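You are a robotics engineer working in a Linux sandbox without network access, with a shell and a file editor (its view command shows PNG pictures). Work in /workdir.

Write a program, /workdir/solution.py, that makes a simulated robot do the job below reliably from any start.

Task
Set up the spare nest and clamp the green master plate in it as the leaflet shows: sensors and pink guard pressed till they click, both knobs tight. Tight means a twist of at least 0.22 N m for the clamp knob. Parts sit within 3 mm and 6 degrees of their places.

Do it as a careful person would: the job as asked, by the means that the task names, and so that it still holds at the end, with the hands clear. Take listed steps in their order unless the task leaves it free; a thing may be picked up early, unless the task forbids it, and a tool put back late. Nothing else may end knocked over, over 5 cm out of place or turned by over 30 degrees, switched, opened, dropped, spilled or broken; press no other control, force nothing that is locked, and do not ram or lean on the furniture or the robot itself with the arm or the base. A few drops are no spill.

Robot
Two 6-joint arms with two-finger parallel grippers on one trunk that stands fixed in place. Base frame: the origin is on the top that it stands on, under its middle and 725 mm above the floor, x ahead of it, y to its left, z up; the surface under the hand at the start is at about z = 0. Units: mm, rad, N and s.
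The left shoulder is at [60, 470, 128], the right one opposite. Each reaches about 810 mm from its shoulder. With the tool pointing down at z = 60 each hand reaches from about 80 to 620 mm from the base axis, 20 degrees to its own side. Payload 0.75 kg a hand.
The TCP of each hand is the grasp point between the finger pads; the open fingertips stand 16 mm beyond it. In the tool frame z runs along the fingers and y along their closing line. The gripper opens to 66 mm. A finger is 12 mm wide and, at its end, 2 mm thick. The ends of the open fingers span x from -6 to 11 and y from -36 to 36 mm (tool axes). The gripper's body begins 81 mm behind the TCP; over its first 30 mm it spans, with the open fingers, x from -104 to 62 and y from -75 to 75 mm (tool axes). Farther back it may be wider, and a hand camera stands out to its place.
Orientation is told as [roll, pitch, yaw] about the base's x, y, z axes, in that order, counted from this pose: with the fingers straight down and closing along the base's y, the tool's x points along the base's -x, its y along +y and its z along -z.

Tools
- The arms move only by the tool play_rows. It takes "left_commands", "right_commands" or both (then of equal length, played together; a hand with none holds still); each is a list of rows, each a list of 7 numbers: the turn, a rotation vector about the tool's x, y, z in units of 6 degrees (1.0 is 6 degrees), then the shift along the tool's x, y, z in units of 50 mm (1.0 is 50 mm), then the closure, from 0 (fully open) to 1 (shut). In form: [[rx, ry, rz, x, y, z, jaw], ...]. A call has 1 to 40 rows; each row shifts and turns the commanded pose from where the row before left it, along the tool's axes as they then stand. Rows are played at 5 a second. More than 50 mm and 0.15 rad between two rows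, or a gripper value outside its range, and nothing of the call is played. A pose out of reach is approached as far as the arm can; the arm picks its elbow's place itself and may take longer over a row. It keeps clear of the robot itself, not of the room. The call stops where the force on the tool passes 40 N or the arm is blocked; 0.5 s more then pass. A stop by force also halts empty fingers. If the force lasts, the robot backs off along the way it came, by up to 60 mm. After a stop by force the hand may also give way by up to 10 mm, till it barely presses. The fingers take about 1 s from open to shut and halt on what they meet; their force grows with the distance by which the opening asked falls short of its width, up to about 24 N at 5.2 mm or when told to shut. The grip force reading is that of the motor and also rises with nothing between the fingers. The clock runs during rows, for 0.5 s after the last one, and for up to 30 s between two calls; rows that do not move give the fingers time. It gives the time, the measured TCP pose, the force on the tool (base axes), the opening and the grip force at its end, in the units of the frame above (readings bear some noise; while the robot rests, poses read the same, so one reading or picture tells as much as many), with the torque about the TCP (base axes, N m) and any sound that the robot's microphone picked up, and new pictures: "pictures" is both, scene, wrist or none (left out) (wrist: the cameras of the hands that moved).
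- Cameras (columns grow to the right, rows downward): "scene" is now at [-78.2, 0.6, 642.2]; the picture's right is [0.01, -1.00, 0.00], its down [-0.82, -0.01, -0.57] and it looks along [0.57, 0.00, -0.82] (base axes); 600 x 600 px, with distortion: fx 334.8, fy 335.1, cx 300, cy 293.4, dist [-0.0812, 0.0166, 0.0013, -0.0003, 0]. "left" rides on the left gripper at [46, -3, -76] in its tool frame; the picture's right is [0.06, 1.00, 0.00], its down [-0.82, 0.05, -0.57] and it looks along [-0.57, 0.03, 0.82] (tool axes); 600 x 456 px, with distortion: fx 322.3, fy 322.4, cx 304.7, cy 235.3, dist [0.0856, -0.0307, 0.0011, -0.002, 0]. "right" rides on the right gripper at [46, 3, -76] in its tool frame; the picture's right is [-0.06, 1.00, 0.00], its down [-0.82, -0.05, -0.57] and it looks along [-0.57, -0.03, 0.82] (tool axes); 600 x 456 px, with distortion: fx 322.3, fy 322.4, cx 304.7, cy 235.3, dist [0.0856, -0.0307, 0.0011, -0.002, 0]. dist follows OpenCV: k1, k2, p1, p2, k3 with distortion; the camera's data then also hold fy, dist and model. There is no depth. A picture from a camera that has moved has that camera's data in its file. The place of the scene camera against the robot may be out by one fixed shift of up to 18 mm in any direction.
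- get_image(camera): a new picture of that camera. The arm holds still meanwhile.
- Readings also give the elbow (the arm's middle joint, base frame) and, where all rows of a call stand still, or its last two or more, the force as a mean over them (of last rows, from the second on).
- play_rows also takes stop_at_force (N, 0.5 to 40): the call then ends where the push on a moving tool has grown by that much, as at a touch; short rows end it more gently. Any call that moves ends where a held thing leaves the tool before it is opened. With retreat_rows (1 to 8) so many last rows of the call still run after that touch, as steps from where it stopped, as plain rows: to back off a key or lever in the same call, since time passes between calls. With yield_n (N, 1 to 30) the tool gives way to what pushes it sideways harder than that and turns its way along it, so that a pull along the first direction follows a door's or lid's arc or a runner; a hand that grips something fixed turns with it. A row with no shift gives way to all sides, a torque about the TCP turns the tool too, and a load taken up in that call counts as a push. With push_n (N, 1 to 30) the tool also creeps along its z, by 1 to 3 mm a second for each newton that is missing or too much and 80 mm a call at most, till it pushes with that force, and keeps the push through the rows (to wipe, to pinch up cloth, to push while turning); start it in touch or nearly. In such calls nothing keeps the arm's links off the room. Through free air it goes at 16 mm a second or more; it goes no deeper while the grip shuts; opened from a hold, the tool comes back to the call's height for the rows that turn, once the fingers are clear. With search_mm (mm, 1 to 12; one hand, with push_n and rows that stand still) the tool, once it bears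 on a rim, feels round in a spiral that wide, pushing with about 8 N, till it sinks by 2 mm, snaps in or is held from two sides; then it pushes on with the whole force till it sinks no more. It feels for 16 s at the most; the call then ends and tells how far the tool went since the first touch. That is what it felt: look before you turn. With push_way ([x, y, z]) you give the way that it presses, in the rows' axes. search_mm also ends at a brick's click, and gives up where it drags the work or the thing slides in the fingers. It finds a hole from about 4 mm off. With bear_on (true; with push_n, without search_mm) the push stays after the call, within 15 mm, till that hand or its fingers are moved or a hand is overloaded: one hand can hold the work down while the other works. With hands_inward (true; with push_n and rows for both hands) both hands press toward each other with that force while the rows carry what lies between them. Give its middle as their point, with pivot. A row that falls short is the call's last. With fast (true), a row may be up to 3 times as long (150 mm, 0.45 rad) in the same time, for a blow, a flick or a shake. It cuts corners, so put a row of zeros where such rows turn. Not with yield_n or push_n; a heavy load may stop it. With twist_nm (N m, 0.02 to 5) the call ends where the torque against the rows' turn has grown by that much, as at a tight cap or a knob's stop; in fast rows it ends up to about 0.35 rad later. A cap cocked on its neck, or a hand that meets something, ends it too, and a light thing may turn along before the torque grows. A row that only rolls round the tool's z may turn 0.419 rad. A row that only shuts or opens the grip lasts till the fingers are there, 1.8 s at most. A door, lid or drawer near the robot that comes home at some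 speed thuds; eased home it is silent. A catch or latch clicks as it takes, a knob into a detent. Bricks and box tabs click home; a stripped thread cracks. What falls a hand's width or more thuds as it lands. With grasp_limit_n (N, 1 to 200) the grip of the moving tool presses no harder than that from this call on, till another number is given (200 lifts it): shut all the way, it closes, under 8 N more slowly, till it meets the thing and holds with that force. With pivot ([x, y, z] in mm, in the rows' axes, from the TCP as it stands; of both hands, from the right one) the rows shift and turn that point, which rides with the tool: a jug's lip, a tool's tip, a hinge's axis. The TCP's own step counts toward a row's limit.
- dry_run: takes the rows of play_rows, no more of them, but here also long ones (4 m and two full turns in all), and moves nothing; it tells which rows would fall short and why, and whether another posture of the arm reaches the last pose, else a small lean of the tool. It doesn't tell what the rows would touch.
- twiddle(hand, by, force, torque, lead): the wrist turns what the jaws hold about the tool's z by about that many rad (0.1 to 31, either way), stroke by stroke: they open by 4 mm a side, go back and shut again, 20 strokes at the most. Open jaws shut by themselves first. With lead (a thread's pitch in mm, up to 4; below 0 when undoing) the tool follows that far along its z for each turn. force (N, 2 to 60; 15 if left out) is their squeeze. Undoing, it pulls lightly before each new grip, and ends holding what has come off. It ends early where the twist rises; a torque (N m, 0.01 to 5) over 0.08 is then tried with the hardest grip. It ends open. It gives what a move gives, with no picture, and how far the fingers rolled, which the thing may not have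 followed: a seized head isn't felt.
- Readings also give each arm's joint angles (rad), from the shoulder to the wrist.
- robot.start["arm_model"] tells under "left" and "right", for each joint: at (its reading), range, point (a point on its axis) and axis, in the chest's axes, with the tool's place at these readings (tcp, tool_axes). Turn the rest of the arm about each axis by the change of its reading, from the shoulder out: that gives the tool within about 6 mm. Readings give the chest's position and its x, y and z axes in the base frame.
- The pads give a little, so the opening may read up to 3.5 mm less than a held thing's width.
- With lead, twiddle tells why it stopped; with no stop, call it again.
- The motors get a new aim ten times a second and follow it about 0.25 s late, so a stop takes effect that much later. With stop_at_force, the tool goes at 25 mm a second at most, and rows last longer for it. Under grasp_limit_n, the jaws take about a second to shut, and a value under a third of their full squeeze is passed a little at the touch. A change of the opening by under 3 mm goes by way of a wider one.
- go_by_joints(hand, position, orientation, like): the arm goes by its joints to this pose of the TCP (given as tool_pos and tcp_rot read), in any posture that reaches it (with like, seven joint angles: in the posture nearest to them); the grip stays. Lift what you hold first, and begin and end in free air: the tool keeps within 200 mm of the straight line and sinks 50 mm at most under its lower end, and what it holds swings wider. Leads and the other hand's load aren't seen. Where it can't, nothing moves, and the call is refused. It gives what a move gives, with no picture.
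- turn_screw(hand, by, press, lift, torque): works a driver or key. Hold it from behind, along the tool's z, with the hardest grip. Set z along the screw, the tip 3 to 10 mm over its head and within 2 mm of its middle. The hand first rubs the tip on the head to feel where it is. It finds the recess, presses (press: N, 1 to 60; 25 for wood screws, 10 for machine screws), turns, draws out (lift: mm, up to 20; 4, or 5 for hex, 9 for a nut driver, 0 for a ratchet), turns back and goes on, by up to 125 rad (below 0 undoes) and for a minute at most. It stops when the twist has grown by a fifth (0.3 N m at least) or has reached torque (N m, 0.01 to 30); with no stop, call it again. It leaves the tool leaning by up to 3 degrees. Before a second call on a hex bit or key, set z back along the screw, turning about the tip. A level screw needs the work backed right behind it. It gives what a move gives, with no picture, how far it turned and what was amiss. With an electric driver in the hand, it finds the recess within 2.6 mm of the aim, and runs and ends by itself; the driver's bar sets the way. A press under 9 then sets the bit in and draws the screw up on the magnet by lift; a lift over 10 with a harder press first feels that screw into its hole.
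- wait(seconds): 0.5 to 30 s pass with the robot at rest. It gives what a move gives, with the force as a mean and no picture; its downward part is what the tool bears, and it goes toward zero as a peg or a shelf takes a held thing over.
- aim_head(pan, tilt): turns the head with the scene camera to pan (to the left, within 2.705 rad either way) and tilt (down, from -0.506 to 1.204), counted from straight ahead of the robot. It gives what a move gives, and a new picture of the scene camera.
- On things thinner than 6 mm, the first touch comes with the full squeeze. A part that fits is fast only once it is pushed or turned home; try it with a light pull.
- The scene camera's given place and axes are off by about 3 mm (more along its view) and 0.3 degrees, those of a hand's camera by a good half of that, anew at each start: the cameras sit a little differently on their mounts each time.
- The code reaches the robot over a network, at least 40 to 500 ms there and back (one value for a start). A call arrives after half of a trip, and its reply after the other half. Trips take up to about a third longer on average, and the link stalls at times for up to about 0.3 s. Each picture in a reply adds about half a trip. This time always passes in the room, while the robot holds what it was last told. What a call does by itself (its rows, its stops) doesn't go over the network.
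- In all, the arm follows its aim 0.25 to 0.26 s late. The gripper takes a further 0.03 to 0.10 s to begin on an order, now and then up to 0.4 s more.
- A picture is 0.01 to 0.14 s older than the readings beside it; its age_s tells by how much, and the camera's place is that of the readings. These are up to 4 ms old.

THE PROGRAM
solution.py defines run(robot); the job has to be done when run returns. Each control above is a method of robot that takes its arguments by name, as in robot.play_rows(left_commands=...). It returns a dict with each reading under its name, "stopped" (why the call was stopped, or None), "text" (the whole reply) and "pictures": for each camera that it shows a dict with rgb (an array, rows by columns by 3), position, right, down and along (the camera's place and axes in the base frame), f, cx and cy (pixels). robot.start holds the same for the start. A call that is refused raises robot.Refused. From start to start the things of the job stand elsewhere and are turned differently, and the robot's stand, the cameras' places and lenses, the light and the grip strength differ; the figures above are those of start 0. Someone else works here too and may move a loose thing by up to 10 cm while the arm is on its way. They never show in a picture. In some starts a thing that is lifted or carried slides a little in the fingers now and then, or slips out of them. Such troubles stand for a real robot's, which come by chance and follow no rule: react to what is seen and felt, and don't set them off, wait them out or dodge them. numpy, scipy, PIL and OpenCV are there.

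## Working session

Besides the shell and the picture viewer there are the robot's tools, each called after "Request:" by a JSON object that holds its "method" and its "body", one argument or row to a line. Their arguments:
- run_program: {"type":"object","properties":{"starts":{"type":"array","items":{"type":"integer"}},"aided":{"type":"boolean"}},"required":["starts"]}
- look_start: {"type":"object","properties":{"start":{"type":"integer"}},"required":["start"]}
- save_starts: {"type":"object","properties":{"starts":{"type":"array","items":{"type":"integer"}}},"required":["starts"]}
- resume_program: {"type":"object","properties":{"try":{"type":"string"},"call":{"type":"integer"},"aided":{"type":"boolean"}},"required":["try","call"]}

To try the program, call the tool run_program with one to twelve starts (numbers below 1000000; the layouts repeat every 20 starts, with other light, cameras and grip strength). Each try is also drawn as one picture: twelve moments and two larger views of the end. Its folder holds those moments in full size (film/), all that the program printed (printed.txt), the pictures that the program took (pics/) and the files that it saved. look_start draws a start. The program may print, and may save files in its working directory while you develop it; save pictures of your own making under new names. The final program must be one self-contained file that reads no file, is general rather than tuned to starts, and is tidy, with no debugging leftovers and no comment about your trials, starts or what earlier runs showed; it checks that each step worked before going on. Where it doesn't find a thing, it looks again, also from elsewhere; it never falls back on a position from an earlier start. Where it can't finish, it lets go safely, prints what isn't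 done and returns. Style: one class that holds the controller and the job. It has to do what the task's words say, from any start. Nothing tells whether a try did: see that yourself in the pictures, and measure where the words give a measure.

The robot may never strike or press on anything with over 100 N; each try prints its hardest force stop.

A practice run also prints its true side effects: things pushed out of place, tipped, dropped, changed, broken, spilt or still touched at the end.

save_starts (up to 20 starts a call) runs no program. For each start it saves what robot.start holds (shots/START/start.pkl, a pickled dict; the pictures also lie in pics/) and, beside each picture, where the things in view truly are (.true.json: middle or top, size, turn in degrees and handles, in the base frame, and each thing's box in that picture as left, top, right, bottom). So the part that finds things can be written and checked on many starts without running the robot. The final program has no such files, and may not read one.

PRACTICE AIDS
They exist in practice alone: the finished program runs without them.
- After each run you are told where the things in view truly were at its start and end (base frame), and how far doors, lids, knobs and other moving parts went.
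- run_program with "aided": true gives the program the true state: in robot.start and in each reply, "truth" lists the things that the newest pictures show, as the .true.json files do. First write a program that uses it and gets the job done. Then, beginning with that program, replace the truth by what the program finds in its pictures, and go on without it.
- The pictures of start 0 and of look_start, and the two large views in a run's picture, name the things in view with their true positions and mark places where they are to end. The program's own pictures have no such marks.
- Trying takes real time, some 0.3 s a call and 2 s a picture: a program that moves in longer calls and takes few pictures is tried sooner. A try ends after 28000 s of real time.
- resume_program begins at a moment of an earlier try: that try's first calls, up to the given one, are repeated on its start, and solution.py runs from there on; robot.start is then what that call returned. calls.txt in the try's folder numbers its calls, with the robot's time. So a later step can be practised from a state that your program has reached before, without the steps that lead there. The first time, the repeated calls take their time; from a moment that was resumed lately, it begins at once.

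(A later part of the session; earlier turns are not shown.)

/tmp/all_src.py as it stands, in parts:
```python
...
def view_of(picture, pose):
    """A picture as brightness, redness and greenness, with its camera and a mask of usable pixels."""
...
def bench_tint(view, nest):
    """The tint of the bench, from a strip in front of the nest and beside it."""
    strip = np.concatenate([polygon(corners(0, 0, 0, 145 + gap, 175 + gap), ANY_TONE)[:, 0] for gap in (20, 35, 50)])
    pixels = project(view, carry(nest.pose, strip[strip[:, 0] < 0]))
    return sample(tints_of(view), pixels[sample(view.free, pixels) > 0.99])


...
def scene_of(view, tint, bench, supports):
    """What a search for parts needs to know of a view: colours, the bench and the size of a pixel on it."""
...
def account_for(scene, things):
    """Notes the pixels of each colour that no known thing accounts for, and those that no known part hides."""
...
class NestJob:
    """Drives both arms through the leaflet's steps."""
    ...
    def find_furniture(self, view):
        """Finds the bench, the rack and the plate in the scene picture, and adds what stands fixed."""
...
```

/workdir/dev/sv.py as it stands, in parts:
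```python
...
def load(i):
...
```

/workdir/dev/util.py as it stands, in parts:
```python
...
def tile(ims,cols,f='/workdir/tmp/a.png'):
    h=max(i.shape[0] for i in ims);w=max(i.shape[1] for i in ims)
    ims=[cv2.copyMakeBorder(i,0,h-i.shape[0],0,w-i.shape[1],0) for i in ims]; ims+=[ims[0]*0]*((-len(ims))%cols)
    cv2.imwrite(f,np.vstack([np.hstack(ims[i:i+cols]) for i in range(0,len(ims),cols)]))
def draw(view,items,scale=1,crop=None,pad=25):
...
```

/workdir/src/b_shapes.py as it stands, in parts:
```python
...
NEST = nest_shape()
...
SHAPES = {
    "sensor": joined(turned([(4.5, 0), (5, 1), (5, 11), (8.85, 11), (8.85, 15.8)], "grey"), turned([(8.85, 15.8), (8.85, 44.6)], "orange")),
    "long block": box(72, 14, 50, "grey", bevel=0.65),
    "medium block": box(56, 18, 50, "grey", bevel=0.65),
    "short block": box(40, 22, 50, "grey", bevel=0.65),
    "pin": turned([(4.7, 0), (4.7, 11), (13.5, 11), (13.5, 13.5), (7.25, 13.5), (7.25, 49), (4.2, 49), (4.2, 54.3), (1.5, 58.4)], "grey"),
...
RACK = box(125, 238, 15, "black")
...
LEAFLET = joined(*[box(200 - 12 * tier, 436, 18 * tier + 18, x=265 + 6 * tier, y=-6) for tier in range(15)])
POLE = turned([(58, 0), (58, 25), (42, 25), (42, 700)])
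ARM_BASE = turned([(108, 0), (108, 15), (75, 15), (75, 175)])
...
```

```bash
cd /workdir; cat src/n_handle.py src/o_search.py; cat exp/s1.py dev/sv.py dev/aid.py dev/rec.py dev/state.py
```

```text
    # ------------------------------------------------------------------------ planning

    def strain(self, hand, tools):
        """How awkward each tool pose is for the arm; infinite where it cannot work."""
        shoulder = self.arms[hand].shoulder + self.arms[hand].errors[9:12]
        q, above = joints_for(shoulder, tools), joints_for(shoulder - APPROACH * UP, tools)
        reached = ((np.minimum(q, above) > JOINT_LOW) & (np.maximum(q, above) < JOINT_HIGH)).all(-1)
        lean = np.arccos(np.clip(-tools[:, 2, 2], -1, 1))
        cost = (2.5 * lean ** 2 + 8 * tools[:, 2, 1] ** 2 + 4 * np.maximum(1.0 - q[:, 2], 0) ** 2
                + 0.03 * q[:, 5] ** 2 + 0.3 * q[:, 3] ** 2)
        return np.where(reached, cost, np.inf)

    @staticmethod
    def crowding(relief, tools, widths):
        """A cost for things near the gripper at each pose; infinite where it would hit one."""
        room = headroom(relief.near, tools, BODY_POINTS)
        cost = np.where(room > 5, np.clip(1 - room / 25, 0, 1), np.inf)
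        for width in set(widths):
            chosen = np.flatnonzero((widths == width) & (room > 5))
            open_fingers = finger_points(min(width + FINGER_PLAY, FULL_OPENING))
            touching = headroom(relief.close, tools[chosen], np.r_[open_fingers, finger_points(width + 4)]) < -0.6
            cost[chosen] += (np.where(touching, np.inf, 0) + 0.6 * (headroom(relief.near, tools[chosen], open_fingers) < -0.6)
                             + 0.4 * (headroom(relief.wide, tools[chosen], BODY_POINTS) < 12))
        return cost

    def grasp_costs(self, kind, poses, relief):
        """The cost of each grasp at each pose, by (pose, symmetry, grasp, hand)."""
        tools = (poses[:, None] @ kind.symmetries)[:, :, None] @ np.array([grasp.tool for grasp in kind.grasps])
        chosen = np.nonzero((tools[..., 2, 2] < -np.cos(1.1)) & (np.abs(tools[..., 2, 1]) < 0.3))
        costs = np.full((*tools.shape[:3], len(HANDS)), np.inf)
        strains = np.stack([self.strain(hand, tools[chosen]) for hand in HANDS], -1)
        reached = np.isfinite(strains).any(1)
        chosen = tuple(index[reached] for index in chosen)
        widths, own_costs = np.array([(grasp.width, grasp.cost) for grasp in kind.grasps])[chosen[2]].T
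        costs[chosen] = strains[reached] + (self.crowding(relief, tools[chosen], widths) + own_costs / 2)[:, None]
        return costs

    def free_spots(self, relief):
        """Roomy spots on the bench: between the arms, and in front of each."""
        room = RELIEF_CELL * cv2.distanceTransform((relief.close <= 0).astype(np.uint8), cv2.DIST_L2, 3)
        spots = []
        for low, high in (((110, -90), (240, 90)), ((200, -480), (440, -140)), ((110, -330), (260, -90)), ((110, 90), (260, 300))):
            grid = np.stack(np.meshgrid(*(np.arange(a, b + 1, 10.0) for a, b in zip(low, high))), -1).reshape(-1, 2)
            free = sample(room, (grid - RELIEF_CORNER) / RELIEF_CELL)
            best = np.argmax(np.minimum(free, 110) - 0.1 * np.linalg.norm(grid - grid.mean(0), axis=1))
            spots.append((grid[best], free[best]))
        return spots

    def plan(self, part, seat, spare_seats=()):
        """The first leg of the easiest way to get the part to its seat, by way of rests if need be."""
        kind, relief = KINDS[part.kind], relief_of(self.things(part))
        places = [(part.pose, np.inf, False), (seat, 0.0, True)] + [(pose, REGRASP_COST, True) for pose in spare_seats]
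        for spot, free in self.free_spots(relief):
            for rest, cost in kind.rests:
                radius = np.linalg.norm(carry(rest, kind.shape.hull)[:, :2], axis=1).max()
                yaws = [0] if kind.is_round and abs(rest[2, 2]) > 0.9 else np.arange(12) * np.pi / (12 if kind.spins == 2 else 6)
                if free > radius + 12:
                    places += [(shift(*spot) @ turn(z=yaw) @ rest, REGRASP_COST + cost, False) for yaw in yaws]
        poses, fees, is_seat = (np.array(column) for column in zip(*places))
        costs = self.grasp_costs(kind, poses, relief)
        taking = costs.min(1).reshape(len(poses), -1)
        setting = taking * np.where(is_seat, 2.0, 1.0)[:, None]
        setting[1, np.repeat([grasp.tool[2, 2] ** 2 < np.cos(kind.seat_lean) ** 2 for grasp in kind.grasps], len(HANDS))] = np.inf
        to_go = np.where(np.arange(len(poses)) == 1, 0.0, np.inf)
        for _ in range(4):
            onward = setting + (fees + to_go)[:, None]
            to_go = (taking + onward.min(0)).min(1)
            to_go[1] = 0
        choice = np.argmin(taking[0] + onward.min(0))
        place, (grasp, hand) = np.argmin(onward[:, choice]), divmod(choice, len(HANDS))
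        start, goal = (poses[index] @ kind.symmetries[np.argmin(costs[index, :, grasp, hand])] for index in (0, place))
        return SimpleNamespace(cost=to_go[0], part=part, hand=HANDS[hand], grasp=kind.grasps[grasp], start=start, goal=goal,
                               is_seat=is_seat[place], is_last=place == 1)

    # ------------------------------------------------------------------------ measuring

    def around(self, point, *but):
        """The things that could hide something at this point."""
        held = [SimpleNamespace(shape=arm.held.shape, pose=self.tool(hand) @ arm.grip) for hand, arm in self.arms.items() if arm.held]
        near = [thing for thing in self.things(*but) if distance(thing.shape, carry(inverse(thing.pose), point)) < 120]
        return held + near

    def measure(self, view, part, reach):
        """Refits a standing part that lies within reach of where it is thought to be."""
        kind = KINDS[part.kind]
        middle = carry(part.pose, kind.middle)
        turns = 0 if kind.is_round else span(0.02 * reach, 0.05)
        shifts = span(reach, max(reach / 12, 0.7))
        spread = [20, 20, 1.0, 0.004, 0.004, 0.001 if kind.is_round else 0.3]
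        fit = best_fit([view], part.shape, part.pose, spread, middle, self.around(middle, part), (shifts, shifts, 0, 0, 0, turns))
        self.note('measure', view, part, fit)
        return fit

    def measure_held(self, hand, view):
        """Refits the held part, which can slide and pitch between the pads."""
        arm = self.arms[hand]
        in_tool = seen_from(view, inverse(self.tool(hand)) @ view.pose)
        spread, ranges = [1.0, 0.2, 1.0, 0.004, 0.03, 0.004], (span(6, 1), 0, span(8, 1), 0, span(0.3, 0.03), 0)
        if arm.held.kind == "plate":
            spread, ranges = [1.0, 0.5, 1.0, 0.03, 0.03, 0.05], (0, 0, span(3, 1), span(0.12, 0.02), span(0.12, 0.02), span(0.16, 0.02))
        fit = best_fit([in_tool], arm.held.shape, arm.grip, spread, PADS, (), ranges)
        if np.abs(fit.step / spread).max() > 2:
            fit = fit_shape([in_tool], arm.held.shape, fit.pose, spread, PADS)
        self.note('held', in_tool, arm.held, fit)
        if fit.share > 0.4:
            arm.grip = fit.pose

    def seen_seat(self, view, seat):
        """Where the seat is by this view's measure of the nest or, for the guard, of the plate."""
        bearer = next((part for part in self.parts if part.kind == "plate"), None) if seat.kind == "guard" else self.nest
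        point, shifts = seat.pose[:3, 3], span(5, 1)
        fit = best_fit([view], bearer.shape, bearer.pose, [1.5] * 3 + [0.004] * 3, point, self.around(point, bearer),
                       (shifts, shifts, shifts, 0, 0, 0), count=2)
        self.note('nest', view, bearer, fit)
        return fit.pose @ inverse(bearer.pose) if fit.share > 0.5 and fit.count > 25 else np.eye(4)

    # ------------------------------------------------------------------------ handling

    def take(self, plan):
        part, hand, arm = plan.part, plan.hand, self.arms[plan.hand]
        part.pose = plan.start
        arm.jaw = 0.0
        self.travel(hand, shift(z=APPROACH) @ part.pose @ plan.grasp.tool)
        part.pose = self.measure(self.look(hand), part, 15).pose
        arm.jaw = 1 - min((plan.grasp.width + FINGER_PLAY) / FULL_OPENING, 1)
        goal = part.pose @ plan.grasp.tool
        self.approach(hand, goal, PADS, 8, 1.5)
        self.sink(hand, goal, PADS)
        self.settle(hand, goal, PADS, 1.5, 1.6)
        self.note('pre', hand, self.miss(hand, goal, PADS))
        self.set_opening(hand, 0, rest=2)
        slid = difference(inverse(self.tool(hand) @ shift(*PADS)) @ goal @ shift(*PADS), np.eye(4)) * [1, 0, 1, 0, 1, 0]
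        arm.held, arm.grip = part, nudged(shift(*PADS), slid) @ inverse(plan.grasp.tool @ shift(*PADS))
        self.lift(hand)
        self.measure_held(hand, self.look(hand))

    def lift(self, hand, height=APPROACH):
        self.glide(hand, shift(z=height) @ self.tool(hand), pace=20)

    def foot(self, hand):
        """The middle of the held part's lower end, in tool axes."""
        arm = self.arms[hand]
        ends = carry(arm.grip, [[0, 0, 0], 2 * KINDS[arm.held.kind].middle])
        return ends[np.argmin(carry(self.tool(hand), ends)[:, 2])]

    def press(self, hand, force, rows=5, **options):
        """Lets the tool creep straight down till it pushes with this force."""
        arm = self.arms[hand]
        reply = self.play(hand, [], rest=rows, push_n=force, push_way=(-self.tool(hand)[2, :3]).tolist(), **options)
        arm.aim = arm.q + np.mean(dead_band(arm.q), 0)
        return reply

    def release(self, hand):
        arm = self.arms[hand]
        arm.held.pose = self.tool(hand) @ arm.grip
        self.set_opening(hand, arm.opening + FINGER_PLAY, rest=2)
        arm.held = None
        self.lift(hand)

    def set_down(self, hand, goal):
        arm = self.arms[hand]
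        tool = goal @ inverse(arm.grip)
        point = carry(arm.grip, KINDS[arm.held.kind].middle)
        self.travel(hand, shift(z=35) @ tool)
        self.glide(hand, shift(z=9) @ tool)
        self.sink(hand, shift(z=-3) @ tool, point)
        part = arm.held
        self.release(hand)
        part.pose = goal

    # ------------------------------------------------------------------------ seating

    def insert(self, hand, seat, goal):
        """Feels the held part into its seat; goal is the seat's pose as this grip needs it."""
        arm, mouth = self.arms[hand], KINDS[seat.kind].mouth
        self.travel(hand, shift(z=mouth + 36) @ goal @ inverse(arm.grip))
        for attempt in range(5):
            view = self.look(hand)
            self.measure_held(hand, view)
            tool, foot = self.seen_seat(view, seat) @ goal @ inverse(arm.grip), self.foot(hand)
            self.approach(hand, shift(z=mouth) @ tool, foot, 5, 0.8)
            self.note('at', 'above', hand, tool, foot)
            self.sink(hand, shift(z=mouth - 6) @ tool, foot, stir=2 + 0.5 * attempt)
            self.note('at', 'stirred', hand, tool, foot)
            if -self.miss(hand, tool, foot)[2] < mouth - 2.5 and self.push_home(hand, tool, foot):
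                return
            self.lift(hand, mouth + 32 + self.miss(hand, tool, foot)[2])
        raise RuntimeError(f"the {seat.kind} did not go into its seat")

    def push_home(self, hand, tool, foot):
        """Lowers a part that has entered its seat as far as it goes; tells whether that is all the way."""
        stalls = 0
        while stalls < 2:
            height = -self.miss(hand, tool, foot)[2]
            if height > 30 and not stalls:
                self.sink(hand, shift(z=height - 16) @ tool, foot, stir=1.0, turns=1)
            else:
                self.sink(hand, shift(z=max(height - 14, -3)) @ tool, foot, stir=1.0 + stalls, turns=1 + stalls)
            self.note('at', 'pushed', hand, tool, foot)
            lower = -self.miss(hand, tool, foot)[2]
            if lower < 2.0:
                return True
            stalls += lower > height - 5
        return False

    # ------------------------------------------------------------------------ searching

    def supports(self):
        return [thing for thing in self.things() if thing.kind in ("nest", "rack", "plate") or self.seat_of(thing)]

    def seat_of(self, part):
        return next((seat for step in self.steps for seat in step if seat.part is part), None)

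    def loose_parts(self):
        return [part for part in self.things() if part.kind in KINDS and not self.seat_of(part)]

    def forget(self, part):
        self.parts = [other for other in self.parts if other is not part]
        if self.seat_of(part):
            self.seat_of(part).part = None

    def find_furniture(self, view):
        """Finds the bench, the rack and the plate in the scene picture, and adds what stands fixed."""
        tint = np.median(bench_tint(view, self.nest), 0)
        blue = ~widened(~colour_masks(view, tint)["bench"], 3)
        _, labels, sizes, _ = cv2.connectedComponentsWithStats(blue.astype(np.uint8))
        ground = at_height(view, np.argwhere(blue & (sizes[labels, 4] > 400))[:, ::-1], 0)[:, :2]
        self.bench = np.array([np.maximum(ground.min(0), [10, -700]), np.minimum(ground.max(0), [800, 700])])
        bases = [(arm.shoulder + arm.errors[9:12]) * [1, 1, 0] for arm in self.arms.values()]
        middle = np.mean([base - arm.shoulder for base, arm in zip(bases, self.arms.values())], 0)
        self.furniture += [thing_of("base", ARM_BASE, shift(*base)) for base in bases]
        self.furniture += [thing_of("pole", POLE, shift(*middle[:2])), thing_of("leaflet", LEAFLET, self.nest.pose),
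                           thing_of("wall", WALL, shift(self.bench[1, 0] + 8))]
        scene = scene_of(view, tint, self.bench, [])
        account_for(scene, self.furniture)
        rack = find_large(scene, RACK, "black", np.arange(24) * np.pi / 24, 0.5)
        plate = find_large(scene, SHAPES["plate"], "green", np.arange(48) * np.pi / 24, 18)
        self.note('large', view, rack, plate)
        self.furniture += [thing_of("rack", RACK, rack.pose), thing_of("rails", RAILS, plate.pose @ shift(z=-plate.pose[2, 3]))]
        self.parts = [thing_of("plate", SHAPES["plate"], plate.pose)]

    def observe(self, hand, view, on_nest=False):
        """Brings the list of loose parts up to date with a view; on_nest also seeks grey parts on the nest."""
        scene = scene_of(view, self.arms[hand].tint, self.bench, self.supports())
        if on_nest:
            scene.odd = odd_patches(view, scene.colours, self.nest) & ~union(silhouettes(view, self.supports()[1:]).values(), view.free)
        doubtful = []
        for part in self.loose_parts():
            kind = KINDS[part.kind]
            middle = carry(part.pose, kind.middle)
            reach = np.linalg.norm(middle - view.pose[:3, 3])
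            if part.kind == "plate" or reach > 380 or sample(view.free, project(view, middle[None]))[0] < 1:
                continue
            account_for(scene, self.things(part))
            in_view, coloured, _ = agreement(scene, kind, part.pose)
            if in_view > 0.5 and coloured < 0.15:
                self.forget(part)
            elif in_view > 0.9 and reach < 1.15 * part.range:
                scene.news[kind.colour] |= scene.colours[kind.colour]
                again = fit_part(scene, kind, part.pose, part.spread)
                if again.quality > 0.9:
                    vars(part).update(vars(again))
                else:
                    doubtful.append((part, again))
        for part, _ in doubtful:
            self.forget(part)
        account_for(scene, self.things())
        self.parts += new_parts(scene)
        for part, again in doubtful:
            if again.quality > 0.6 and agreement(scene, KINDS[part.kind], again.pose)[0] > 0.7:
                vars(part).update(vars(again))
                self.parts.append(part)

def viewpoint(self, hand, point, height, bearing=None):
    arm, relief = self.arms[hand], relief_of(self.things())
    target = carry(arm.mount, [0, -0.2 * height, height])
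    tools = np.array([reaching(arm.shoulder, point, lean, roll) @ shift(*-target) for lean in np.arange(-0.4, 0.65, 0.1) for roll in span(2.7, 0.3)])
    sights = unit(carry(np.eye(4), (tools @ arm.mount)[:, :3, 3]) - point)
    cost = 0.3*self.strain(hand, shift(z=-APPROACH) @ tools) + 10 * (sights[:, 2] - 0.9) ** 2 * 10
    cost += 0.1*np.abs(joints_for(arm.shoulder, tools)[:, 5] - arm.q[5])
    cost += np.where(headroom(relief.wide, tools, np.r_[finger_points(66), BODY_POINTS]) > 20, 0, np.inf)
    return tools[np.argmin(cost)], cost.min()
def run(robot):
    j = Exp(robot)
    j.furniture = [SimpleNamespace(kind='bench', shape=box(2000, 2000, 100), pose=np.eye(4))]
    for h in HANDS: j.park(h)
    j.find_nest()
    for h in HANDS: j.calibrate(h)
    j.furniture += [SimpleNamespace(kind='wall', shape=box(100, 2000, 900), pose=shift(800, 0, 0)), SimpleNamespace(kind='leaflet', shape=LEAFLET, pose=j.nest.pose),
                    SimpleNamespace(kind='pole', shape=POLE, pose=shift(*np.mean([a.errors[9:11] for a in j.arms.values()], 0)))]
    j.furniture += [SimpleNamespace(kind='base', shape=ARM_BASE, pose=shift(*(a.shoulder+a.errors[9:12])[:2])) for a in j.arms.values()]
    pickle_ = __import__('pickle'); pickle_.dump({k: v for k, v in vars(j).items() if k != 'robot'}, open('state.pkl', 'wb'))
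    for h, pts in (('right', [(280, -470), (450, -470), (620, -470), (620, -300), (450, -300), (280, -300), (110, -300), (110, -130), (280, -130), (450, -130), (450, 40), (280, 40), (110, 40)]),
                   ('left', [(110, 210), (280, 210), (400, 380)])):
        for p in pts:
            t, c = viewpoint(j, h, np.array([*p, 0.]), 290); j.log(p, c, t[:3, 3], j.joints(h, t))
            if np.isfinite(c):
                try: j.travel(h, t); j.look(h)
                except RuntimeError as e: j.log(e)
        j.park(h)
exec(open('/workdir/tmp/lk.py').read())
NAMES = {'nest pin': 'pin', 'guide post': 'post', 'long rest block': 'long block', 'medium rest block': 'medium block', 'short rest block': 'short block',
         'clamp pillar': 'pillar', 'clamp finger': 'finger', 'brass collar': 'collar', 'orange sensor': 'sensor', 'clamp knob': 'knob','green master plate':'plate'}
LAY=[1,2,4,5,7,10,13,15,17,19]
def load(i):
    d=f'/workdir/runs/018_start{i}'; K=looks(d); S=pickle.load(open(d+'/state.pkl','rb')); L=calls(d)
    n0=max(n for n,(name,a,o) in enumerate(L) if name=='get_image' and a['camera']=='scene')
    p=dict(L[n0][2]['pictures']['scene']); p['rgb']=cv2.imread(p['file'])[...,::-1]
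    nl=len(open(d+'/notes.txt').read().split('(280, -470)')[0].split('\n'))
    first=int([l for l in open(d+'/notes.txt') if '(280, -470)' in l][0].split()[0])
    K=[k for k in K if k.n>first]
    for k in K: k.q={h:joints_for(S['arms'][h].shoulder,tool_reading(L[k.n-1][2],h)) for h in HANDS}
    off=S['nest'].pose[:3,3]-[400,0 if i==4 else 50,0]
    T=[(NAMES[t['name']],np.array(t['centre'])+off,t['yaw']) for t in truth(i) if t['name'] in NAMES]
    return SimpleNamespace(K=K,S=S,scene=p,T=T,off=off,L=L)
import os
NAMES = {'nest pin': 'pin', 'guide post': 'post', 'long rest block': 'long block', 'medium rest block': 'medium block', 'short rest block': 'short block',
         'clamp pillar': 'pillar', 'clamp finger': 'finger', 'brass collar': 'collar', 'orange sensor': 'sensor', 'clamp knob': 'knob'}
def dbg_draw(view, shape, pose, name, text=''):
    P = project(view, carry(pose, outline(view, shape, pose)[:, 0]))
    im = np.ascontiguousarray(view.rgb[..., ::-1]).astype('u1')
    if len(P) == 0: P = np.array([[300., 228.]])
    c = (P.min(0)+P.max(0))/2; r = max(np.ptp(P, axis=0).max()/2+22, 40); k = 170/r; o = c-r
    im = cv2.warpAffine(im, np.array([[k, 0, -o[0]*k], [0, k, -o[1]*k]]), (340, 340), flags=cv2.INTER_LINEAR)
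    for u in P: cv2.circle(im, tuple(np.round((u-o)*k*8).astype(int)), 5, (0, 255, 0), -1, cv2.LINE_AA, 3)
    im = np.ascontiguousarray(im[::-1, ::-1]); cv2.putText(im, name+' '+text, (4, 14), 0, .45, (0, 255, 255), 1, cv2.LINE_AA)
    cv2.imwrite(f'dbg_{name}.jpg', im)
class Exp(NestJob):
    def log(self, *a):
        print(self.robot.n, *a, file=open('notes.txt', 'a'))
    def look(self, hand):
        v = NestJob.look(self, hand); a = self.arms[hand]
        import pickle
        pickle.dump((self.robot.n, hand, v.pose, self.tool(hand), a.opening, self.nest.pose, [(p.kind, p.pose) for p in self.parts], a.held and (a.held.kind, a.grip)), open('looks.pkl', 'ab'))
        return v
    def note(self, what, *a):
        if what in ('measure', 'held', 'nest'):
            view, part, fit = a
            self.log(what, part.kind, 'share %.2f n %d' % (fit.share, fit.count), 'step', fit.step[:3], np.degrees(fit.step[3:]))
            dbg_draw(view, part.shape, fit.pose, '%03d_%s' % (self.robot.n, what), '%.2f' % fit.share)
        elif what == 'pre': self.log(what, a[1][:3], np.degrees(a[1][3:]))
        elif what == 'at':
            d = -self.miss(*a[1:]); self.log('  ', a[0], d[:3], np.degrees(d[3:]))
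        elif what == 'fingers': self.log(what, a[0], a[1].share, a[1].step[:3])
    def begin(j, hands=HANDS):
        j.furniture = [SimpleNamespace(kind='bench', shape=box(2000, 2000, 100), pose=np.eye(4))]
        for h in HANDS: j.park(h)
        j.find_nest()
        for h in hands: j.calibrate(h)
        off = j.nest.pose[:3, 3]-[400, 50, 0]
        T = {(t['name'], tuple(t['centre'])): t for t in j.robot.start['truth']}
        for t in T.values():
            if t['name'] in NAMES:
                k = NAMES[t['name']]
                j.parts.append(SimpleNamespace(kind=k, shape=SHAPES[k], pose=shift(t['centre'][0]+off[0], t['centre'][1]+off[1], t['foot_top_z'][0])@turn(z=np.radians(t['yaw']))))
        for k, p in (('sensor', (392, -332)), ('knob', (157, 56)), ('knob', (144, -7)), ('guard', (149, -353))):
            if not any(np.hypot(*(q.pose[:2, 3]-off[:2]-p)) < 20 for q in j.parts): j.parts.append(SimpleNamespace(kind=k, shape=SHAPES[k], pose=shift(*(off+[*p, 0]))))
        j.parts.append(SimpleNamespace(kind='plate', shape=SHAPES['plate'], pose=shift(*(off+[415, 380, 40]))))
        j.steps = [[SimpleNamespace(kind=k, pose=j.nest.pose@p, part=None) for k, p in step] for step in leaflet_steps()]
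        j.furniture += [SimpleNamespace(kind='wall', shape=box(100, 2000, 900), pose=shift(800, 0, 0)),
                        SimpleNamespace(kind='leaflet', shape=joined(*[box(200-12*i, 430, 18*i+18, x=100+6*i) for i in range(15)]), pose=shift(567, 45, 0)),
                        SimpleNamespace(kind='pole', shape=turned([(60, 0), (60, 40), (40, 40), (40, 600)]), pose=shift(*off)),
                        SimpleNamespace(kind='rails', shape=box(200, 160, 36), pose=shift(410, 370, 0)),
                        SimpleNamespace(kind='rack', shape=box(125, 238, 15), pose=shift(510, -285, 0))]
        j.furniture += [SimpleNamespace(kind='base', shape=turned([(135, 0), (135, 30), (80, 30), (80, 150)]), pose=shift(60, y, 0)) for y in (-470, 470)]
    def say(j, tag, hand, goal, reply=None):
        a = j.arms[hand]; d = -j.miss(hand, goal@inverse(a.grip), j.foot(hand))
        txt = '' if reply is None else ' | '.join(l for l in reply['text'].split('\n') if not l.startswith(('left', 'right', 'chest', 'head', 'time')))
        j.log(tag, d[:3], np.degrees(d[3:]), 'q3 %.2f lead2 %.0f' % (a.q[2], 1e3*(a.aim-a.q)[1]), txt); return d
    def fetch(j, kind, seat, spare=(), skip=()):
        while True:
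            plan = min((j.plan(p, seat, spare) for p in j.parts if p.kind == kind and not any(p is s for s in skip)), key=lambda p: p.cost)
            j.log('plan', kind, plan.hand, '%.2f' % plan.cost, 'lean %.0f' % np.degrees(np.arccos(abs(plan.grasp.tool[2, 2]))), 'w', plan.grasp.width, plan.start[:3, 3], plan.goal[:3, 3], plan.is_last)
            j.park(OTHER[plan.hand]); j.take(plan)
            if plan.is_seat: return plan
            j.set_down(plan.hand, plan.goal)
    def orbit(j, hand, point, views):
        for back, height, lean, roll, aside in views:
            sh = j.arms[hand].shoulder; toward = unit((point-sh)*[1, 1, 0])
            j.arms[hand].jaw = 0.
            j.travel(hand, reaching(sh, point-back*toward+height*UP+aside*np.cross(UP, toward), lean, roll)); j.look(hand)


import pickle as _pickle, time as _time, traceback as _tb
np.set_printoptions(precision=2, suppress=True, linewidth=220)
class _Rec:
    def __init__(s, robot):
        s._r = robot; s.start = robot.start; s.Refused = robot.Refused; s.n = 0; s.last = robot.start
        s._f = open('calls.pkl', 'wb'); s._put('start', {}, robot.start)
    def _put(s, name, k, o):
        if isinstance(o, dict):
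            o = dict(o); o['pictures'] = {c: {**p, 'rgb': cv2.imencode('.png', np.asarray(p['rgb']))[1] if name == 'start' else None} for c, p in (o.get('pictures') or {}).items()}
        _pickle.dump((name, k, o), s._f); s._f.flush()
    def __getattr__(s, name):
        def call(**k):
            s.n += 1
            try: o = getattr(s._r, name)(**k)
            except s.Refused as e:
                s._put(name, k, str(e)); raise
            s._put(name, k, o); s.last = {**s.last, **o}; return o
        return call
_run = run
def run(robot):
    _run(robot if 'replay' in vars(type(robot)) else _Rec(robot))
"""python dev/state.py RUN N -> tmp/state.py : job state just before call N+1"""
import sys,base64,zlib,pickle,os
sys.path.insert(0,'/workdir/dev'); import util
d,n='/workdir/runs/'+sys.argv[1],int(sys.argv[2])
os.makedirs('/tmp/st/start'+d.split('start')[-1],exist_ok=True); os.chdir('/tmp/st/start'+d.split('start')[-1])
g={}; exec(compile(open(d+'/solution.py').read(),'sol','exec'),g)
try: g['run'](util.Replay(d,n))
except util.Done:
    tb=sys.exc_info()[2]; j=None
    while tb:
        for v in list(tb.tb_frame.f_locals.values()):
            if isinstance(v,g['NestJob']): j=v
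        tb=tb.tb_next
S={k:v for k,v in vars(j).items() if k!='robot' and k not in sys.argv[3:]}
open('/workdir/tmp/state.py','w').write('import pickle as _p, zlib as _z, base64 as _b\nSTATE=_p.loads(_z.decompress(_b.b64decode(%r)))\n'%base64.b64encode(zlib.compress(pickle.dumps(S))))
print(list(S), os.path.getsize('/workdir/tmp/state.py'))
```

```bash
cd /workdir; cat dev/util.py exp/k2.py exp/e11.py
```

```text
import sys,glob,pickle,json,os,time
open('/tmp/all_src.py','w').write(''.join(open(f).read() for f in sorted(glob.glob('/workdir/src/[a-z]_*.py')))); exec(compile(open('/tmp/all_src.py').read(),'/tmp/all_src.py','exec'))
sys.path.insert(0,'/workdir/lib')
np.set_printoptions(precision=2,suppress=True,linewidth=220)
def start(i): return pickle.load(open(f'/workdir/shots/{i}/start.pkl','rb'))
def truth(i):
    T={}
    for cam in ['scene','left','right']:
        for t in json.load(open(f'/workdir/shots/{i}/pics/000_{cam}.true.json'))['things']: T[(t['name'],tuple(t['centre']))]=t
    return list(T.values())
def tile(ims,cols,f='/workdir/tmp/a.png'):
    h=max(i.shape[0] for i in ims);w=max(i.shape[1] for i in ims)
    ims=[cv2.copyMakeBorder(i,0,h-i.shape[0],0,w-i.shape[1],0) for i in ims]; ims+=[ims[0]*0]*((-len(ims))%cols)
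    cv2.imwrite(f,np.vstack([np.hstack(ims[i:i+cols]) for i in range(0,len(ims),cols)]))
def draw(view,items,scale=1,crop=None,pad=25):
    im=np.ascontiguousarray(view.rgb[...,::-1]).astype('u1'); o=np.zeros(2)
    if crop is not None:
        c=project(view,crop[0]); r=crop[1]; o=np.round(c-r)
        im=cv2.warpAffine(im,np.array([[scale,0,-o[0]*scale],[0,scale,-o[1]*scale]],float),(int(2*r*scale),)*2,flags=cv2.INTER_CUBIC)
    elif scale!=1: im=cv2.warpAffine(im,np.array([[scale,0,0],[0,scale,0]],float),(int(im.shape[1]*scale),int(im.shape[0]*scale)),flags=cv2.INTER_LINEAR)
    for k,(shape,pose) in enumerate(items):
        e=outline(view,shape,pose)
        for u in project(view,carry(pose,e[:,0])): cv2.circle(im,tuple(np.round((u-o)*scale*8).astype(int)),6,[(0,255,0),(0,255,255),(255,0,255)][k%3],-1,cv2.LINE_AA,3)
    return np.ascontiguousarray(im[::-1,::-1]) if view.rgb.shape[0]<600 else im
def label(im,t): return cv2.putText(im,str(t),(4,14),0,.45,(0,255,255),1,cv2.LINE_AA)
def calls(d):
    f=open(d+'/calls.pkl','rb'); L=[]
    while True:
        try: L.append(pickle.load(f))
        except Exception: break
    files={c:[x for x in sorted(glob.glob(f'{d}/pics/*_{c}.png'),key=lambda x:int(x.split('/')[-1].split('_')[0])) if '/000_' not in x] for c in ('left','right','scene')}
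    for n,a,o in L[1:]:
        if isinstance(o,dict):
            for c,p in o['pictures'].items(): p['file']=files[c].pop(0) if files[c] else None
    return L
def pic(L,n):
    while not L[n][2]["pictures"]: n-=1
    (c,p),=L[n][2]['pictures'].items(); im=cv2.imread(p['file'])
    return label(np.ascontiguousarray(im if c=='scene' else im[::-1,::-1]),n)
class Done(BaseException): pass
class Replay:
    replay=1
    class Refused(Exception): pass
    def __init__(s,d,upto=10**9,strict=True):
        s.d=d; s.L=calls(d); s.n=0; s.start=s.L[0][2]; s.upto=upto; s.last=s.start; s.strict=strict
        for p in s.start['pictures'].values(): p['rgb']=cv2.imdecode(p['rgb'],1)
    def __getattr__(s,name):
        def call(**k):
            s.n+=1
            if s.n>=len(s.L) or s.n>s.upto: raise Done()
            n,a,o=s.L[s.n]
            if n!=name: print('diverged at',s.n,n,name); raise Done()
            if isinstance(o,str): raise s.Refused(o)
            for c,p in o['pictures'].items(): p['rgb']=cv2.imread(p['file'])[...,::-1]
            s.last={**s.last,**o}
            return o
        return call
class Fake:
    """ideal arms, start pictures only: for catching errors before a run"""
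    replay=1
    class Refused(Exception): pass
    def __init__(s,i):
        s.start=start(i); s.n=0; s.T={h:tool_reading(s.start,h) for h in HANDS}; s.o=dict(s.start); s.last=s.start; s.rows=0
        s.start['truth']=truth(i); s.Q={}
    def get_image(s,camera): s.n+=1; return {'pictures':{camera:s.start['pictures'][camera]},'truth':s.start['truth']}
    def twiddle(s,**k): return s.play_rows()
    def play_rows(s,**k):
        s.n+=1
        for h in HANDS:
            for r in k.get(h+'_commands',[]):
                s.rows+=1; s.T[h]=s.T[h]@shift(*np.array(r[3:6])*50)@turn(*np.array(r[:3])*np.radians(6)); s.o[h+'_grip_width']=66*(1-r[6])
            sh=np.array([60,470 if h=='left' else -470,128.]); c=joints_for(sh,s.T[h]); b,f=dead_band(c); s.Q[h]=q=np.clip(s.Q.get(h,c),c-f,c-b); T=arm_frames(sh,q)[2]
            s.o[h+'_tool_pos']=T[:3,3].tolist(); s.o[h+'_tcp_rot']=Rotation.from_matrix((T@TOOL_DOWN)[:3,:3]).as_euler('xyz').tolist()
        return dict(s.o)

def txt(r): return ' | '.join(l for l in r['text'].split('\n') if not l.startswith(('left', 'chest', 'head', 'right_el', 'right_tool', 'right_tcp', 'right_joint ')))
def roll(j, h, to, pace=0.41, pre=(), post=(), **o):
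    a = j.arms[h]; n = int(abs(to-a.aim[5])/pace)+1
    rows = [[0.]*6+[x] for x in pre]+[[0, 0, float((to-a.aim[5])/n/np.radians(6)), 0, 0, 0, a.jaw]]*n+[[0.]*6+[x] for x in post]
    r = j.robot.play_rows(**{h+'_commands': rows}, **o); j.take_readings(r); a.aim = np.r_[a.aim[:5], to]
    if r['stopped']: a.aim = a.q+np.mean(dead_band(a.q), 0)
    return r
def run(robot):
    j = Exp.__new__(Exp); vars(j).update(STATE); j.robot = robot; h = 'right'; a = j.arms[h]
    seat = j.steps[8][0].pose; knob = a.held
    def where(tag, r):
        t = j.tool(h); j.log(tag, t[:3, 3]-seat[:3, 3], 'tilt', np.degrees(t[:2, 2]), 'q6 %.2f' % a.q[5], 'lead', 1e3*(a.aim-a.q), txt(r))
    def see():
        v = j.look(h)
        f = best_fit([v], knob.shape, knob.pose, [1.5, 1.5, 3, .03, .03, .001], carry(knob.pose, [0, 0, 15]), (), (span(2, 1), span(2, 1), span(4, .5), 0, 0, 0))
        j.note('measure', v, knob, f); j.log('   knob at', f.pose[:3, 3]-seat[:3, 3], np.degrees(f.pose[:2, 2])); return f.pose[2, 3]-seat[2, 3]
    r = roll(j, h, -2.8); where('undo', r)
    r = roll(j, h, 2.8, twist_nm=0.3); where('first', r)
    knob.pose = shift(z=10)@seat; a.held = None
    j.play(h, [a.q+dead_band(a.q)[1]*[0, 1, 1, 0, 0, 0]], rest=2); where('relieved', r)
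    for s in range(13):
        a.jaw = 1-48/66
        r = roll(j, h, -2.8, pre=[a.jaw]); where('back', r)
        a.jaw = 1.
        r = roll(j, h, 2.8, pre=[1.], twist_nm=0.3); where('turn', r)
        if r['stopped']: break
    def side():
        a.jaw = 0.; j.play(h, [], rest=1); j.lift(h)
        j.orbit(h, seat[:3, 3], [(75, 25, 1.0, 0, 0)])
    for tw, pace in ((0.3, 0.1), (0.3, 0.41), (0.6, 0.1), (1.5, 0.2)):
        a.jaw = 1-48/66
        r = roll(j, h, 0, pre=[a.jaw]); where('back', r); knob.pose = shift(z=4)@seat; see()
        a.jaw = 1.
        r = roll(j, h, 2.0, pace, pre=[1.], twist_nm=tw); where('again %s' % tw, r)
    side(); j.orbit(h, seat[:3, 3], [(60, 70, 0.5, 0, 0)]); see(); j.park(h); robot.get_image(camera='scene')

def run(robot):
    which = int(os.environ.get('WHICH') or os.getcwd().split('start')[-1])//20
    j = Exp(robot); j.begin(('right',) if which in (0, 3, 4) else HANDS)
    done = []
    def txt(r): return ' | '.join(l for l in r['text'].split('\n') if not l.startswith(('left', 'chest', 'head', 'time', 'right_el', 'right_joint ')))
    def hover(h, seat, goal):
        view = j.look(h); j.measure_held(h, view)
        return j.seen_seat(view, seat)@goal@inverse(j.arms[h].grip), j.foot(h)
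    def tried(step, n, offs=()):
        seat = j.steps[step][n]
        try:
            plan = j.fetch(seat.kind, seat.pose, skip=done); h = plan.hand; a = j.arms[h]; mouth = KINDS[seat.kind].mouth
            if offs or seat.kind == 'knob': j.travel(h, shift(z=mouth+36)@plan.goal@inverse(a.grip))
            for off in offs:
                tool, foot = hover(h, seat, plan.goal); t = shift(*off)@tool
                j.approach(h, shift(z=mouth)@t, foot, 5, 0.8); j.note('at', f'TRIAL {off}', h, tool, foot)
                j.sink(h, shift(z=mouth-6)@t, foot, stir=2.5); j.note('at', 'stirred', h, tool, foot)
                j.lift(h, mouth+32+j.miss(h, tool, foot)[2])
            if seat.kind == 'knob':
                tool, foot = hover(h, seat, plan.goal)
                j.approach(h, shift(z=mouth)@tool, foot, 5, 0.5); j.note('at', 'above', h, tool, foot)
                j.sink(h, shift(z=mouth-5)@tool, foot); j.note('at', 'sunk', h, tool, foot); j.look(h)
                for by in (3, 10, 31, 31):
                    q = a.q; r = robot.twiddle(hand=h, by=by, force=15, torque=0.3, lead=1.25); j.take_readings(r); a.aim = a.aim+a.q-q
                    j.note('at', 'twiddled', h, tool, foot); j.log(txt(r)); j.log([t for t in robot.get_image(camera=h)['truth'] if 'knob' in t['name']])
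                a.jaw = 1-a.opening/66
            else: j.insert(h, seat, plan.goal)
            if seat.kind in ('sensor', 'guard'):
                tool, foot = plan.goal@inverse(a.grip), j.foot(h); j.note('at', 'before', h, tool, foot)
                r = j.press(h, 12, 8); j.note('at', 'pressed', h, tool, foot); j.log(r.get('heard'))
            j.release(h); plan.part.pose = plan.goal; j.measure(j.look(h), plan.part, 3); done.append(plan.part)
        except RuntimeError as e:
            j.log('FAILED', e)
            for h, a in j.arms.items():
                if a.held: j.parts = [p for p in j.parts if p is not a.held]; a.held = None; j.set_opening(h, 66)
    O = [(2, 0), (0, 2), (-2, 0), (0, -2), (2.2, 2.2), (-2.2, -2.2)]
    if which == 0:
        for s in (4, 6, 7, 8): tried(s, 0)
    if which == 1:
        for s, n in ((1, 0), (1, 1), (1, 2), (2, 0), (2, 1), (2, 2), (5, 0), (9, 0)): tried(s, n)
    if which == 2:
        for n in (1, 0): tried(1, n, O)
    if which == 3:
        for s, n in ((0, 1), (2, 1), (3, 1)): tried(s, n, O)
    if which == 4:
        for s in (4, 6, 7): tried(s, 0, O[:5])
        tried(8, 0)
    for h in HANDS: j.park(h)
    robot.get_image(camera='scene')
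```

```bash
cd /workdir; cat tmp/lk.py; cat > tmp/fl.py <<'E'
exec(open('/workdir/dev/sv.py').read())
ims=[]
for i in [int(a) for a in sys.argv[1:]]:
    D=load(i); j=NestJob.__new__(NestJob); vars(j).update(D.S); j.nest.shape=NEST; j.furniture=[j.nest]; j.steps=[]
    big=[]; j.note=lambda w,*a: big.extend(a) if w=='large' else 0
    view=view_of(D.scene,j.scene_pose)
    j.find_furniture(view)
    tint=np.median(bench_tint(view,j.nest),0)
    sc=scene_of(view,tint,j.bench,[]); account_for(sc,j.furniture[:-2])
    im=draw(view,[(RACK,big[1].pose),(SHAPES['plate'],big[2].pose)])
    m=np.zeros_like(im); m[sc.colours['bench']]=(90,0,0); m[sc.news['black']]=(0,0,255); m[sc.news['green']]=(0,255,0); m[sc.news['grey']&~sc.news['black']]=(128,128,128)
    ims+=[im,m]
tile(ims,2)
E
python tmp/fl.py 1 13
```

```text
exec(open('/workdir/dev/util.py').read())
def looks(d):
    L=calls(d); f=open(d+'/looks.pkl','rb'); out=[]
    while True:
        try: n,hand,pose,tool,op,nest,parts,held=pickle.load(f)
        except EOFError: break
        p=dict(L[n][2]['pictures'][hand]); p['rgb']=cv2.imread(p['file'])[...,::-1]
        v=view_of(p,pose); mask_fingers(v,tool,op)
        out.append(SimpleNamespace(n=n,hand=hand,view=v,tool=tool,opening=op,nest=nest,parts=parts,held=held))
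    return out
```

View /workdir/tmp/a.png

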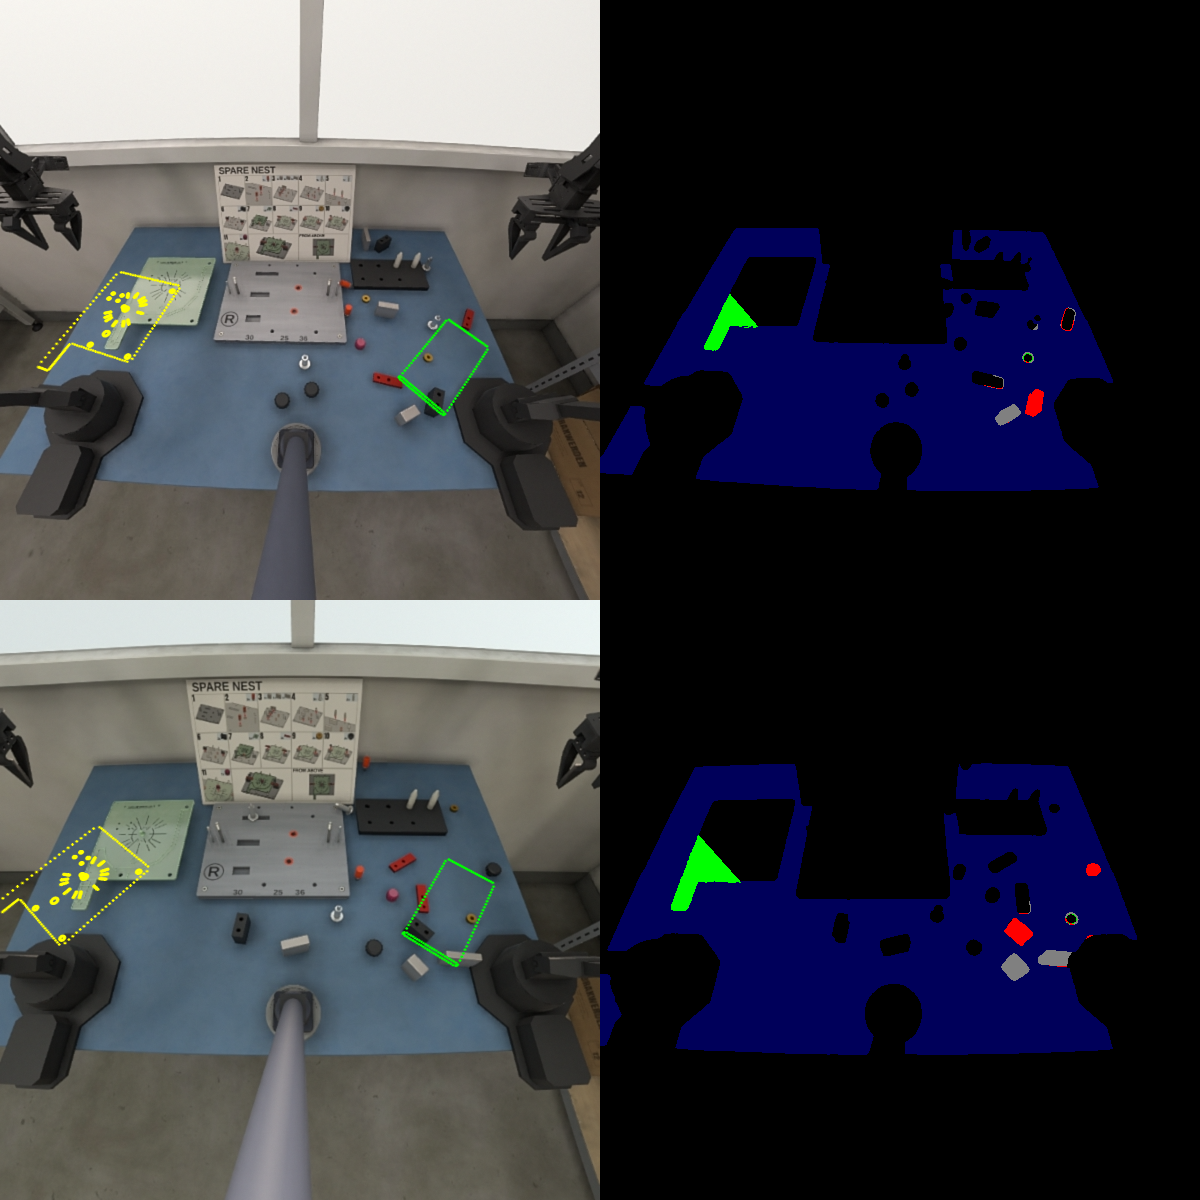

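```bash
cd /workdir; sed -i 's/POLE = turned(\[(58, 0), (58, 25), (42, 25), (42, 700)\])/POLE = turned([(58, 0), (58, 25), (42, 25), (42, 260)])/' src/b_shapes.py; OMP_NUM_THREADS=1 python -u tmp/det.py
```

```text
LAYOUT 1 cpu 39 missing {'sensor': 1, 'short block': 1, 'collar': 1, 'guard': 1} surplus {}
bench [   6. -540.  719.  645.] rack 0.72 [-2.89  4.55  0.98] plate 0.86 [-3.97 -2.64  2.23] 0.1
LAYOUT 2 cpu 47 missing {} surplus {}
bench [  22. -544.  727.  639.] rack 0.69 [-0.92  3.79  1.02] plate 0.93 [-3.15 -1.27  0.17] 0.5
LAYOUT 4 cpu 40 missing {'sensor': 1, 'pin': 1} surplus {}
bench [   9. -591.  720.  595.] rack 0.54 [-11.99   3.52   1.  ] plate 0.93 [-2.58 -1.11  0.28] 0.2
   guard [ 212. -177.   11.] err - tilt 180  q1.10 r262
LAYOUT 5 cpu 46 missing {'pillar': 1, 'guard': 1} surplus {}
bench [   2. -539.  721.  638.] rack 0.69 [-3.69  4.14  1.  ] plate 0.95 [-2.26 -1.86  1.32] 0.0
   sensor [ 466. -147.   15.] err - tilt 62 L q1.01 r288
LAYOUT 7 cpu 28 missing {'medium block': 1} surplus {}
bench [  -6. -542.  721.  638.] rack 0.70 [-2.35  3.53  1.02] plate 0.92 [-2.45 -1.34 -0.07] 0.2
   pin [ 393. -356.   10.] err [ 0. -1.  0.] tilt 100  q1.09 r272
LAYOUT 10 cpu 49 missing {'sensor': 1, 'long block': 1, 'guard': 1} surplus {}
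bench [  15. -543.  723.  643.] rack 0.65 [-2.31  4.02  1.01] plate 0.93 [-2.78 -1.64  0.43] 0.2
   sensor [ 405. -169.    9.] err - tilt 90  q0.85 r265
LAYOUT 13 cpu 55 missing {'pin': 1} surplus {}
bench [  12. -540.  721.  639.] rack 0.68 [-3.83  4.7   1.01] plate 0.87 [-2.61 -2.9   2.34] 0.1
   sensor [ 724. -190.    9.] err [ 24.  19. -14.] tilt 90  q0.79 r370
LAYOUT 15 cpu 77 missing {'finger': 1} surplus {}
bench [  -3. -542.  722.  647.] rack 0.63 [-4.15  1.49  0.92] plate 0.40 [17.17 -2.48  1.77] 0.0
   sensor [ 265. -154.   22.] err - tilt 2 L q0.95 r266
   pin [210.  52.  10.] err [-0.  1.  0.] tilt 100  q1.00 r278
LAYOUT 17 cpu 73 missing {} surplus {}
bench [   2. -542.  724.  644.] rack 0.62 [-2.14  5.11  1.03] plate 0.92 [-5.04 -2.36  2.28] 0.3
   long block [ 588. -432.   25.] err [ 1. -0.  0.] tilt 0 L q0.94 r282
   pin [ 602. -333.   10.] err [-0. -1.  0.] tilt 100  q1.09 r282
   sensor [ 269. -162.    9.] err - tilt 90  q0.93 r312
   medium block [224.   1.  28.] err [-0. -1.  3.] tilt 90  q0.89 r263
LAYOUT 19 cpu 80 missing {} surplus {}
bench [   7. -543.  723.  645.] rack 0.63 [-2.42  4.54  1.02] plate 0.93 [-3.7  -2.01  1.4 ] 0.3
   sensor [ 601. -295.    9.] err - tilt 90  q0.98 r280
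   knob [231. -32.  16.] err - tilt 7 L q0.97 r253
```

```bash
cd /workdir; V=1 OMP_NUM_THREADS=1 python -u tmp/det.py 1 10; python - <<'E'
exec(open('/workdir/dev/util.py').read())
F=sorted(glob.glob('/tmp/det_1_*.png'),key=lambda f:int(f.split('_')[-1][:-4])); print(F)
tile([cv2.imread(f) for f in F[:12]],3)
E
```

```text
LAYOUT 1 cpu 75 missing {'sensor': 1, 'short block': 1, 'collar': 1, 'guard': 1} surplus {}
bench [   6. -540.  719.  645.] rack 0.72 [-2.89  4.55  0.98] plate 0.86 [-3.97 -2.64  2.23] 0.1
   v 29 ['finger q1.06 in1.00', 'collar q1.10 in1.00']
   v 31 ['pin q1.10 in1.00', 'post q0.88 in0.93']
   v 33 ['knob q0.46 in0.75', None]
   v 35 ['pillar q1.10 in1.00', 'pillar q0.44 in0.96', 'post q1.10 in1.00', 'post q0.67 in0.86', 'post q0.70 in0.86', 'long block q1.06 in1.00', 'post q0.63 in1.00']
   v 37 ['sensor q1.10 in0.91', None, 'medium block q0.90 in1.00']
   v 39 ['finger q0.97 in1.00', None, None, 'pin q1.10 in1.00']
   v 41 ['pin q0.41 in1.00']
   v 43 ['pillar q1.10 in0.96']
   v 45 ['knob q1.10 in1.00', 'pin q1.10 in1.00']
   v 47 ['knob q0.40 in0.60']
   v 49 [None]
   v 51 []
   v 53 ['knob q0.86 in1.00', None]
   v 56 []
   v 58 []
   v 60 ['post q0.78 in1.00']
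   v 47 ['knob q0.40 in0.60', 'pin q0.51 in1.00']
   v 49 [None]
   v 51 []
   v 53 ['knob q0.86 in1.00', None]
LAYOUT 10 cpu 95 missing {'sensor': 1, 'long block': 1, 'guard': 1} surplus {}
bench [  15. -543.  723.  643.] rack 0.65 [-2.31  4.02  1.01] plate 0.93 [-2.78 -1.64  0.43] 0.2
   v 29 ['finger q0.82 in0.92', 'guard q0.77 in1.00', 'collar q1.07 in1.00', 'pillar q0.95 in1.00', 'medium block q0.86 in1.00']
   v 31 ['collar q0.93 in1.00', None, 'post q1.10 in1.00', None]
   v 33 ['post q0.95 in0.94', 'pin q0.46 in0.93', None]
   v 35 ['long block q1.04 in0.68', 'short block q0.53 in0.96', 'pin q1.10 in1.00', 'medium block q0.67 in0.99', 'long block q1.02 in0.68']
   v 37 ['knob q0.40 in0.62', 'knob q0.44 in0.80', 'pin q1.00 in0.88', 'pin q1.10 in0.67']
   v 39 ['sensor q0.99 in1.00', 'guard q0.69 in1.00', 'pillar q1.10 in0.96', None, 'medium block q1.03 in1.00', 'short block q0.94 in0.90', 'pin q1.10 in1.00']
   v 41 ['finger q0.83 in0.95', 'knob q1.08 in1.00']
   v 43 ['finger q1.08 in0.94']
   v 45 ['sensor q0.02 in1.00']
   v 47 ['sensor q0.85 in1.00', 'pin q0.42 in1.00']
   v 49 []
   v 51 []
   v 53 []
   v 56 ['knob q1.04 in1.00']
   v 58 []
   v 60 ['pin q0.31 in1.00']
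   v 47 ['sensor q0.85 in1.00', 'pin q0.42 in1.00']
   v 49 []
   v 51 []
   v 53 []
   sensor [ 405. -169.    9.] err - tilt 90  q0.85 r265
['/tmp/det_1_29.png', '/tmp/det_1_31.png', '/tmp/det_1_33.png', '/tmp/det_1_35.png', '/tmp/det_1_37.png', '/tmp/det_1_39.png', '/tmp/det_1_41.png', '/tmp/det_1_43.png', '/tmp/det_1_45.png', '/tmp/det_1_47.png', '/tmp/det_1_49.png', '/tmp/det_1_51.png', '/tmp/det_1_53.png', '/tmp/det_1_56.png', '/tmp/det_1_58.png', '/tmp/det_1_60.png']
```

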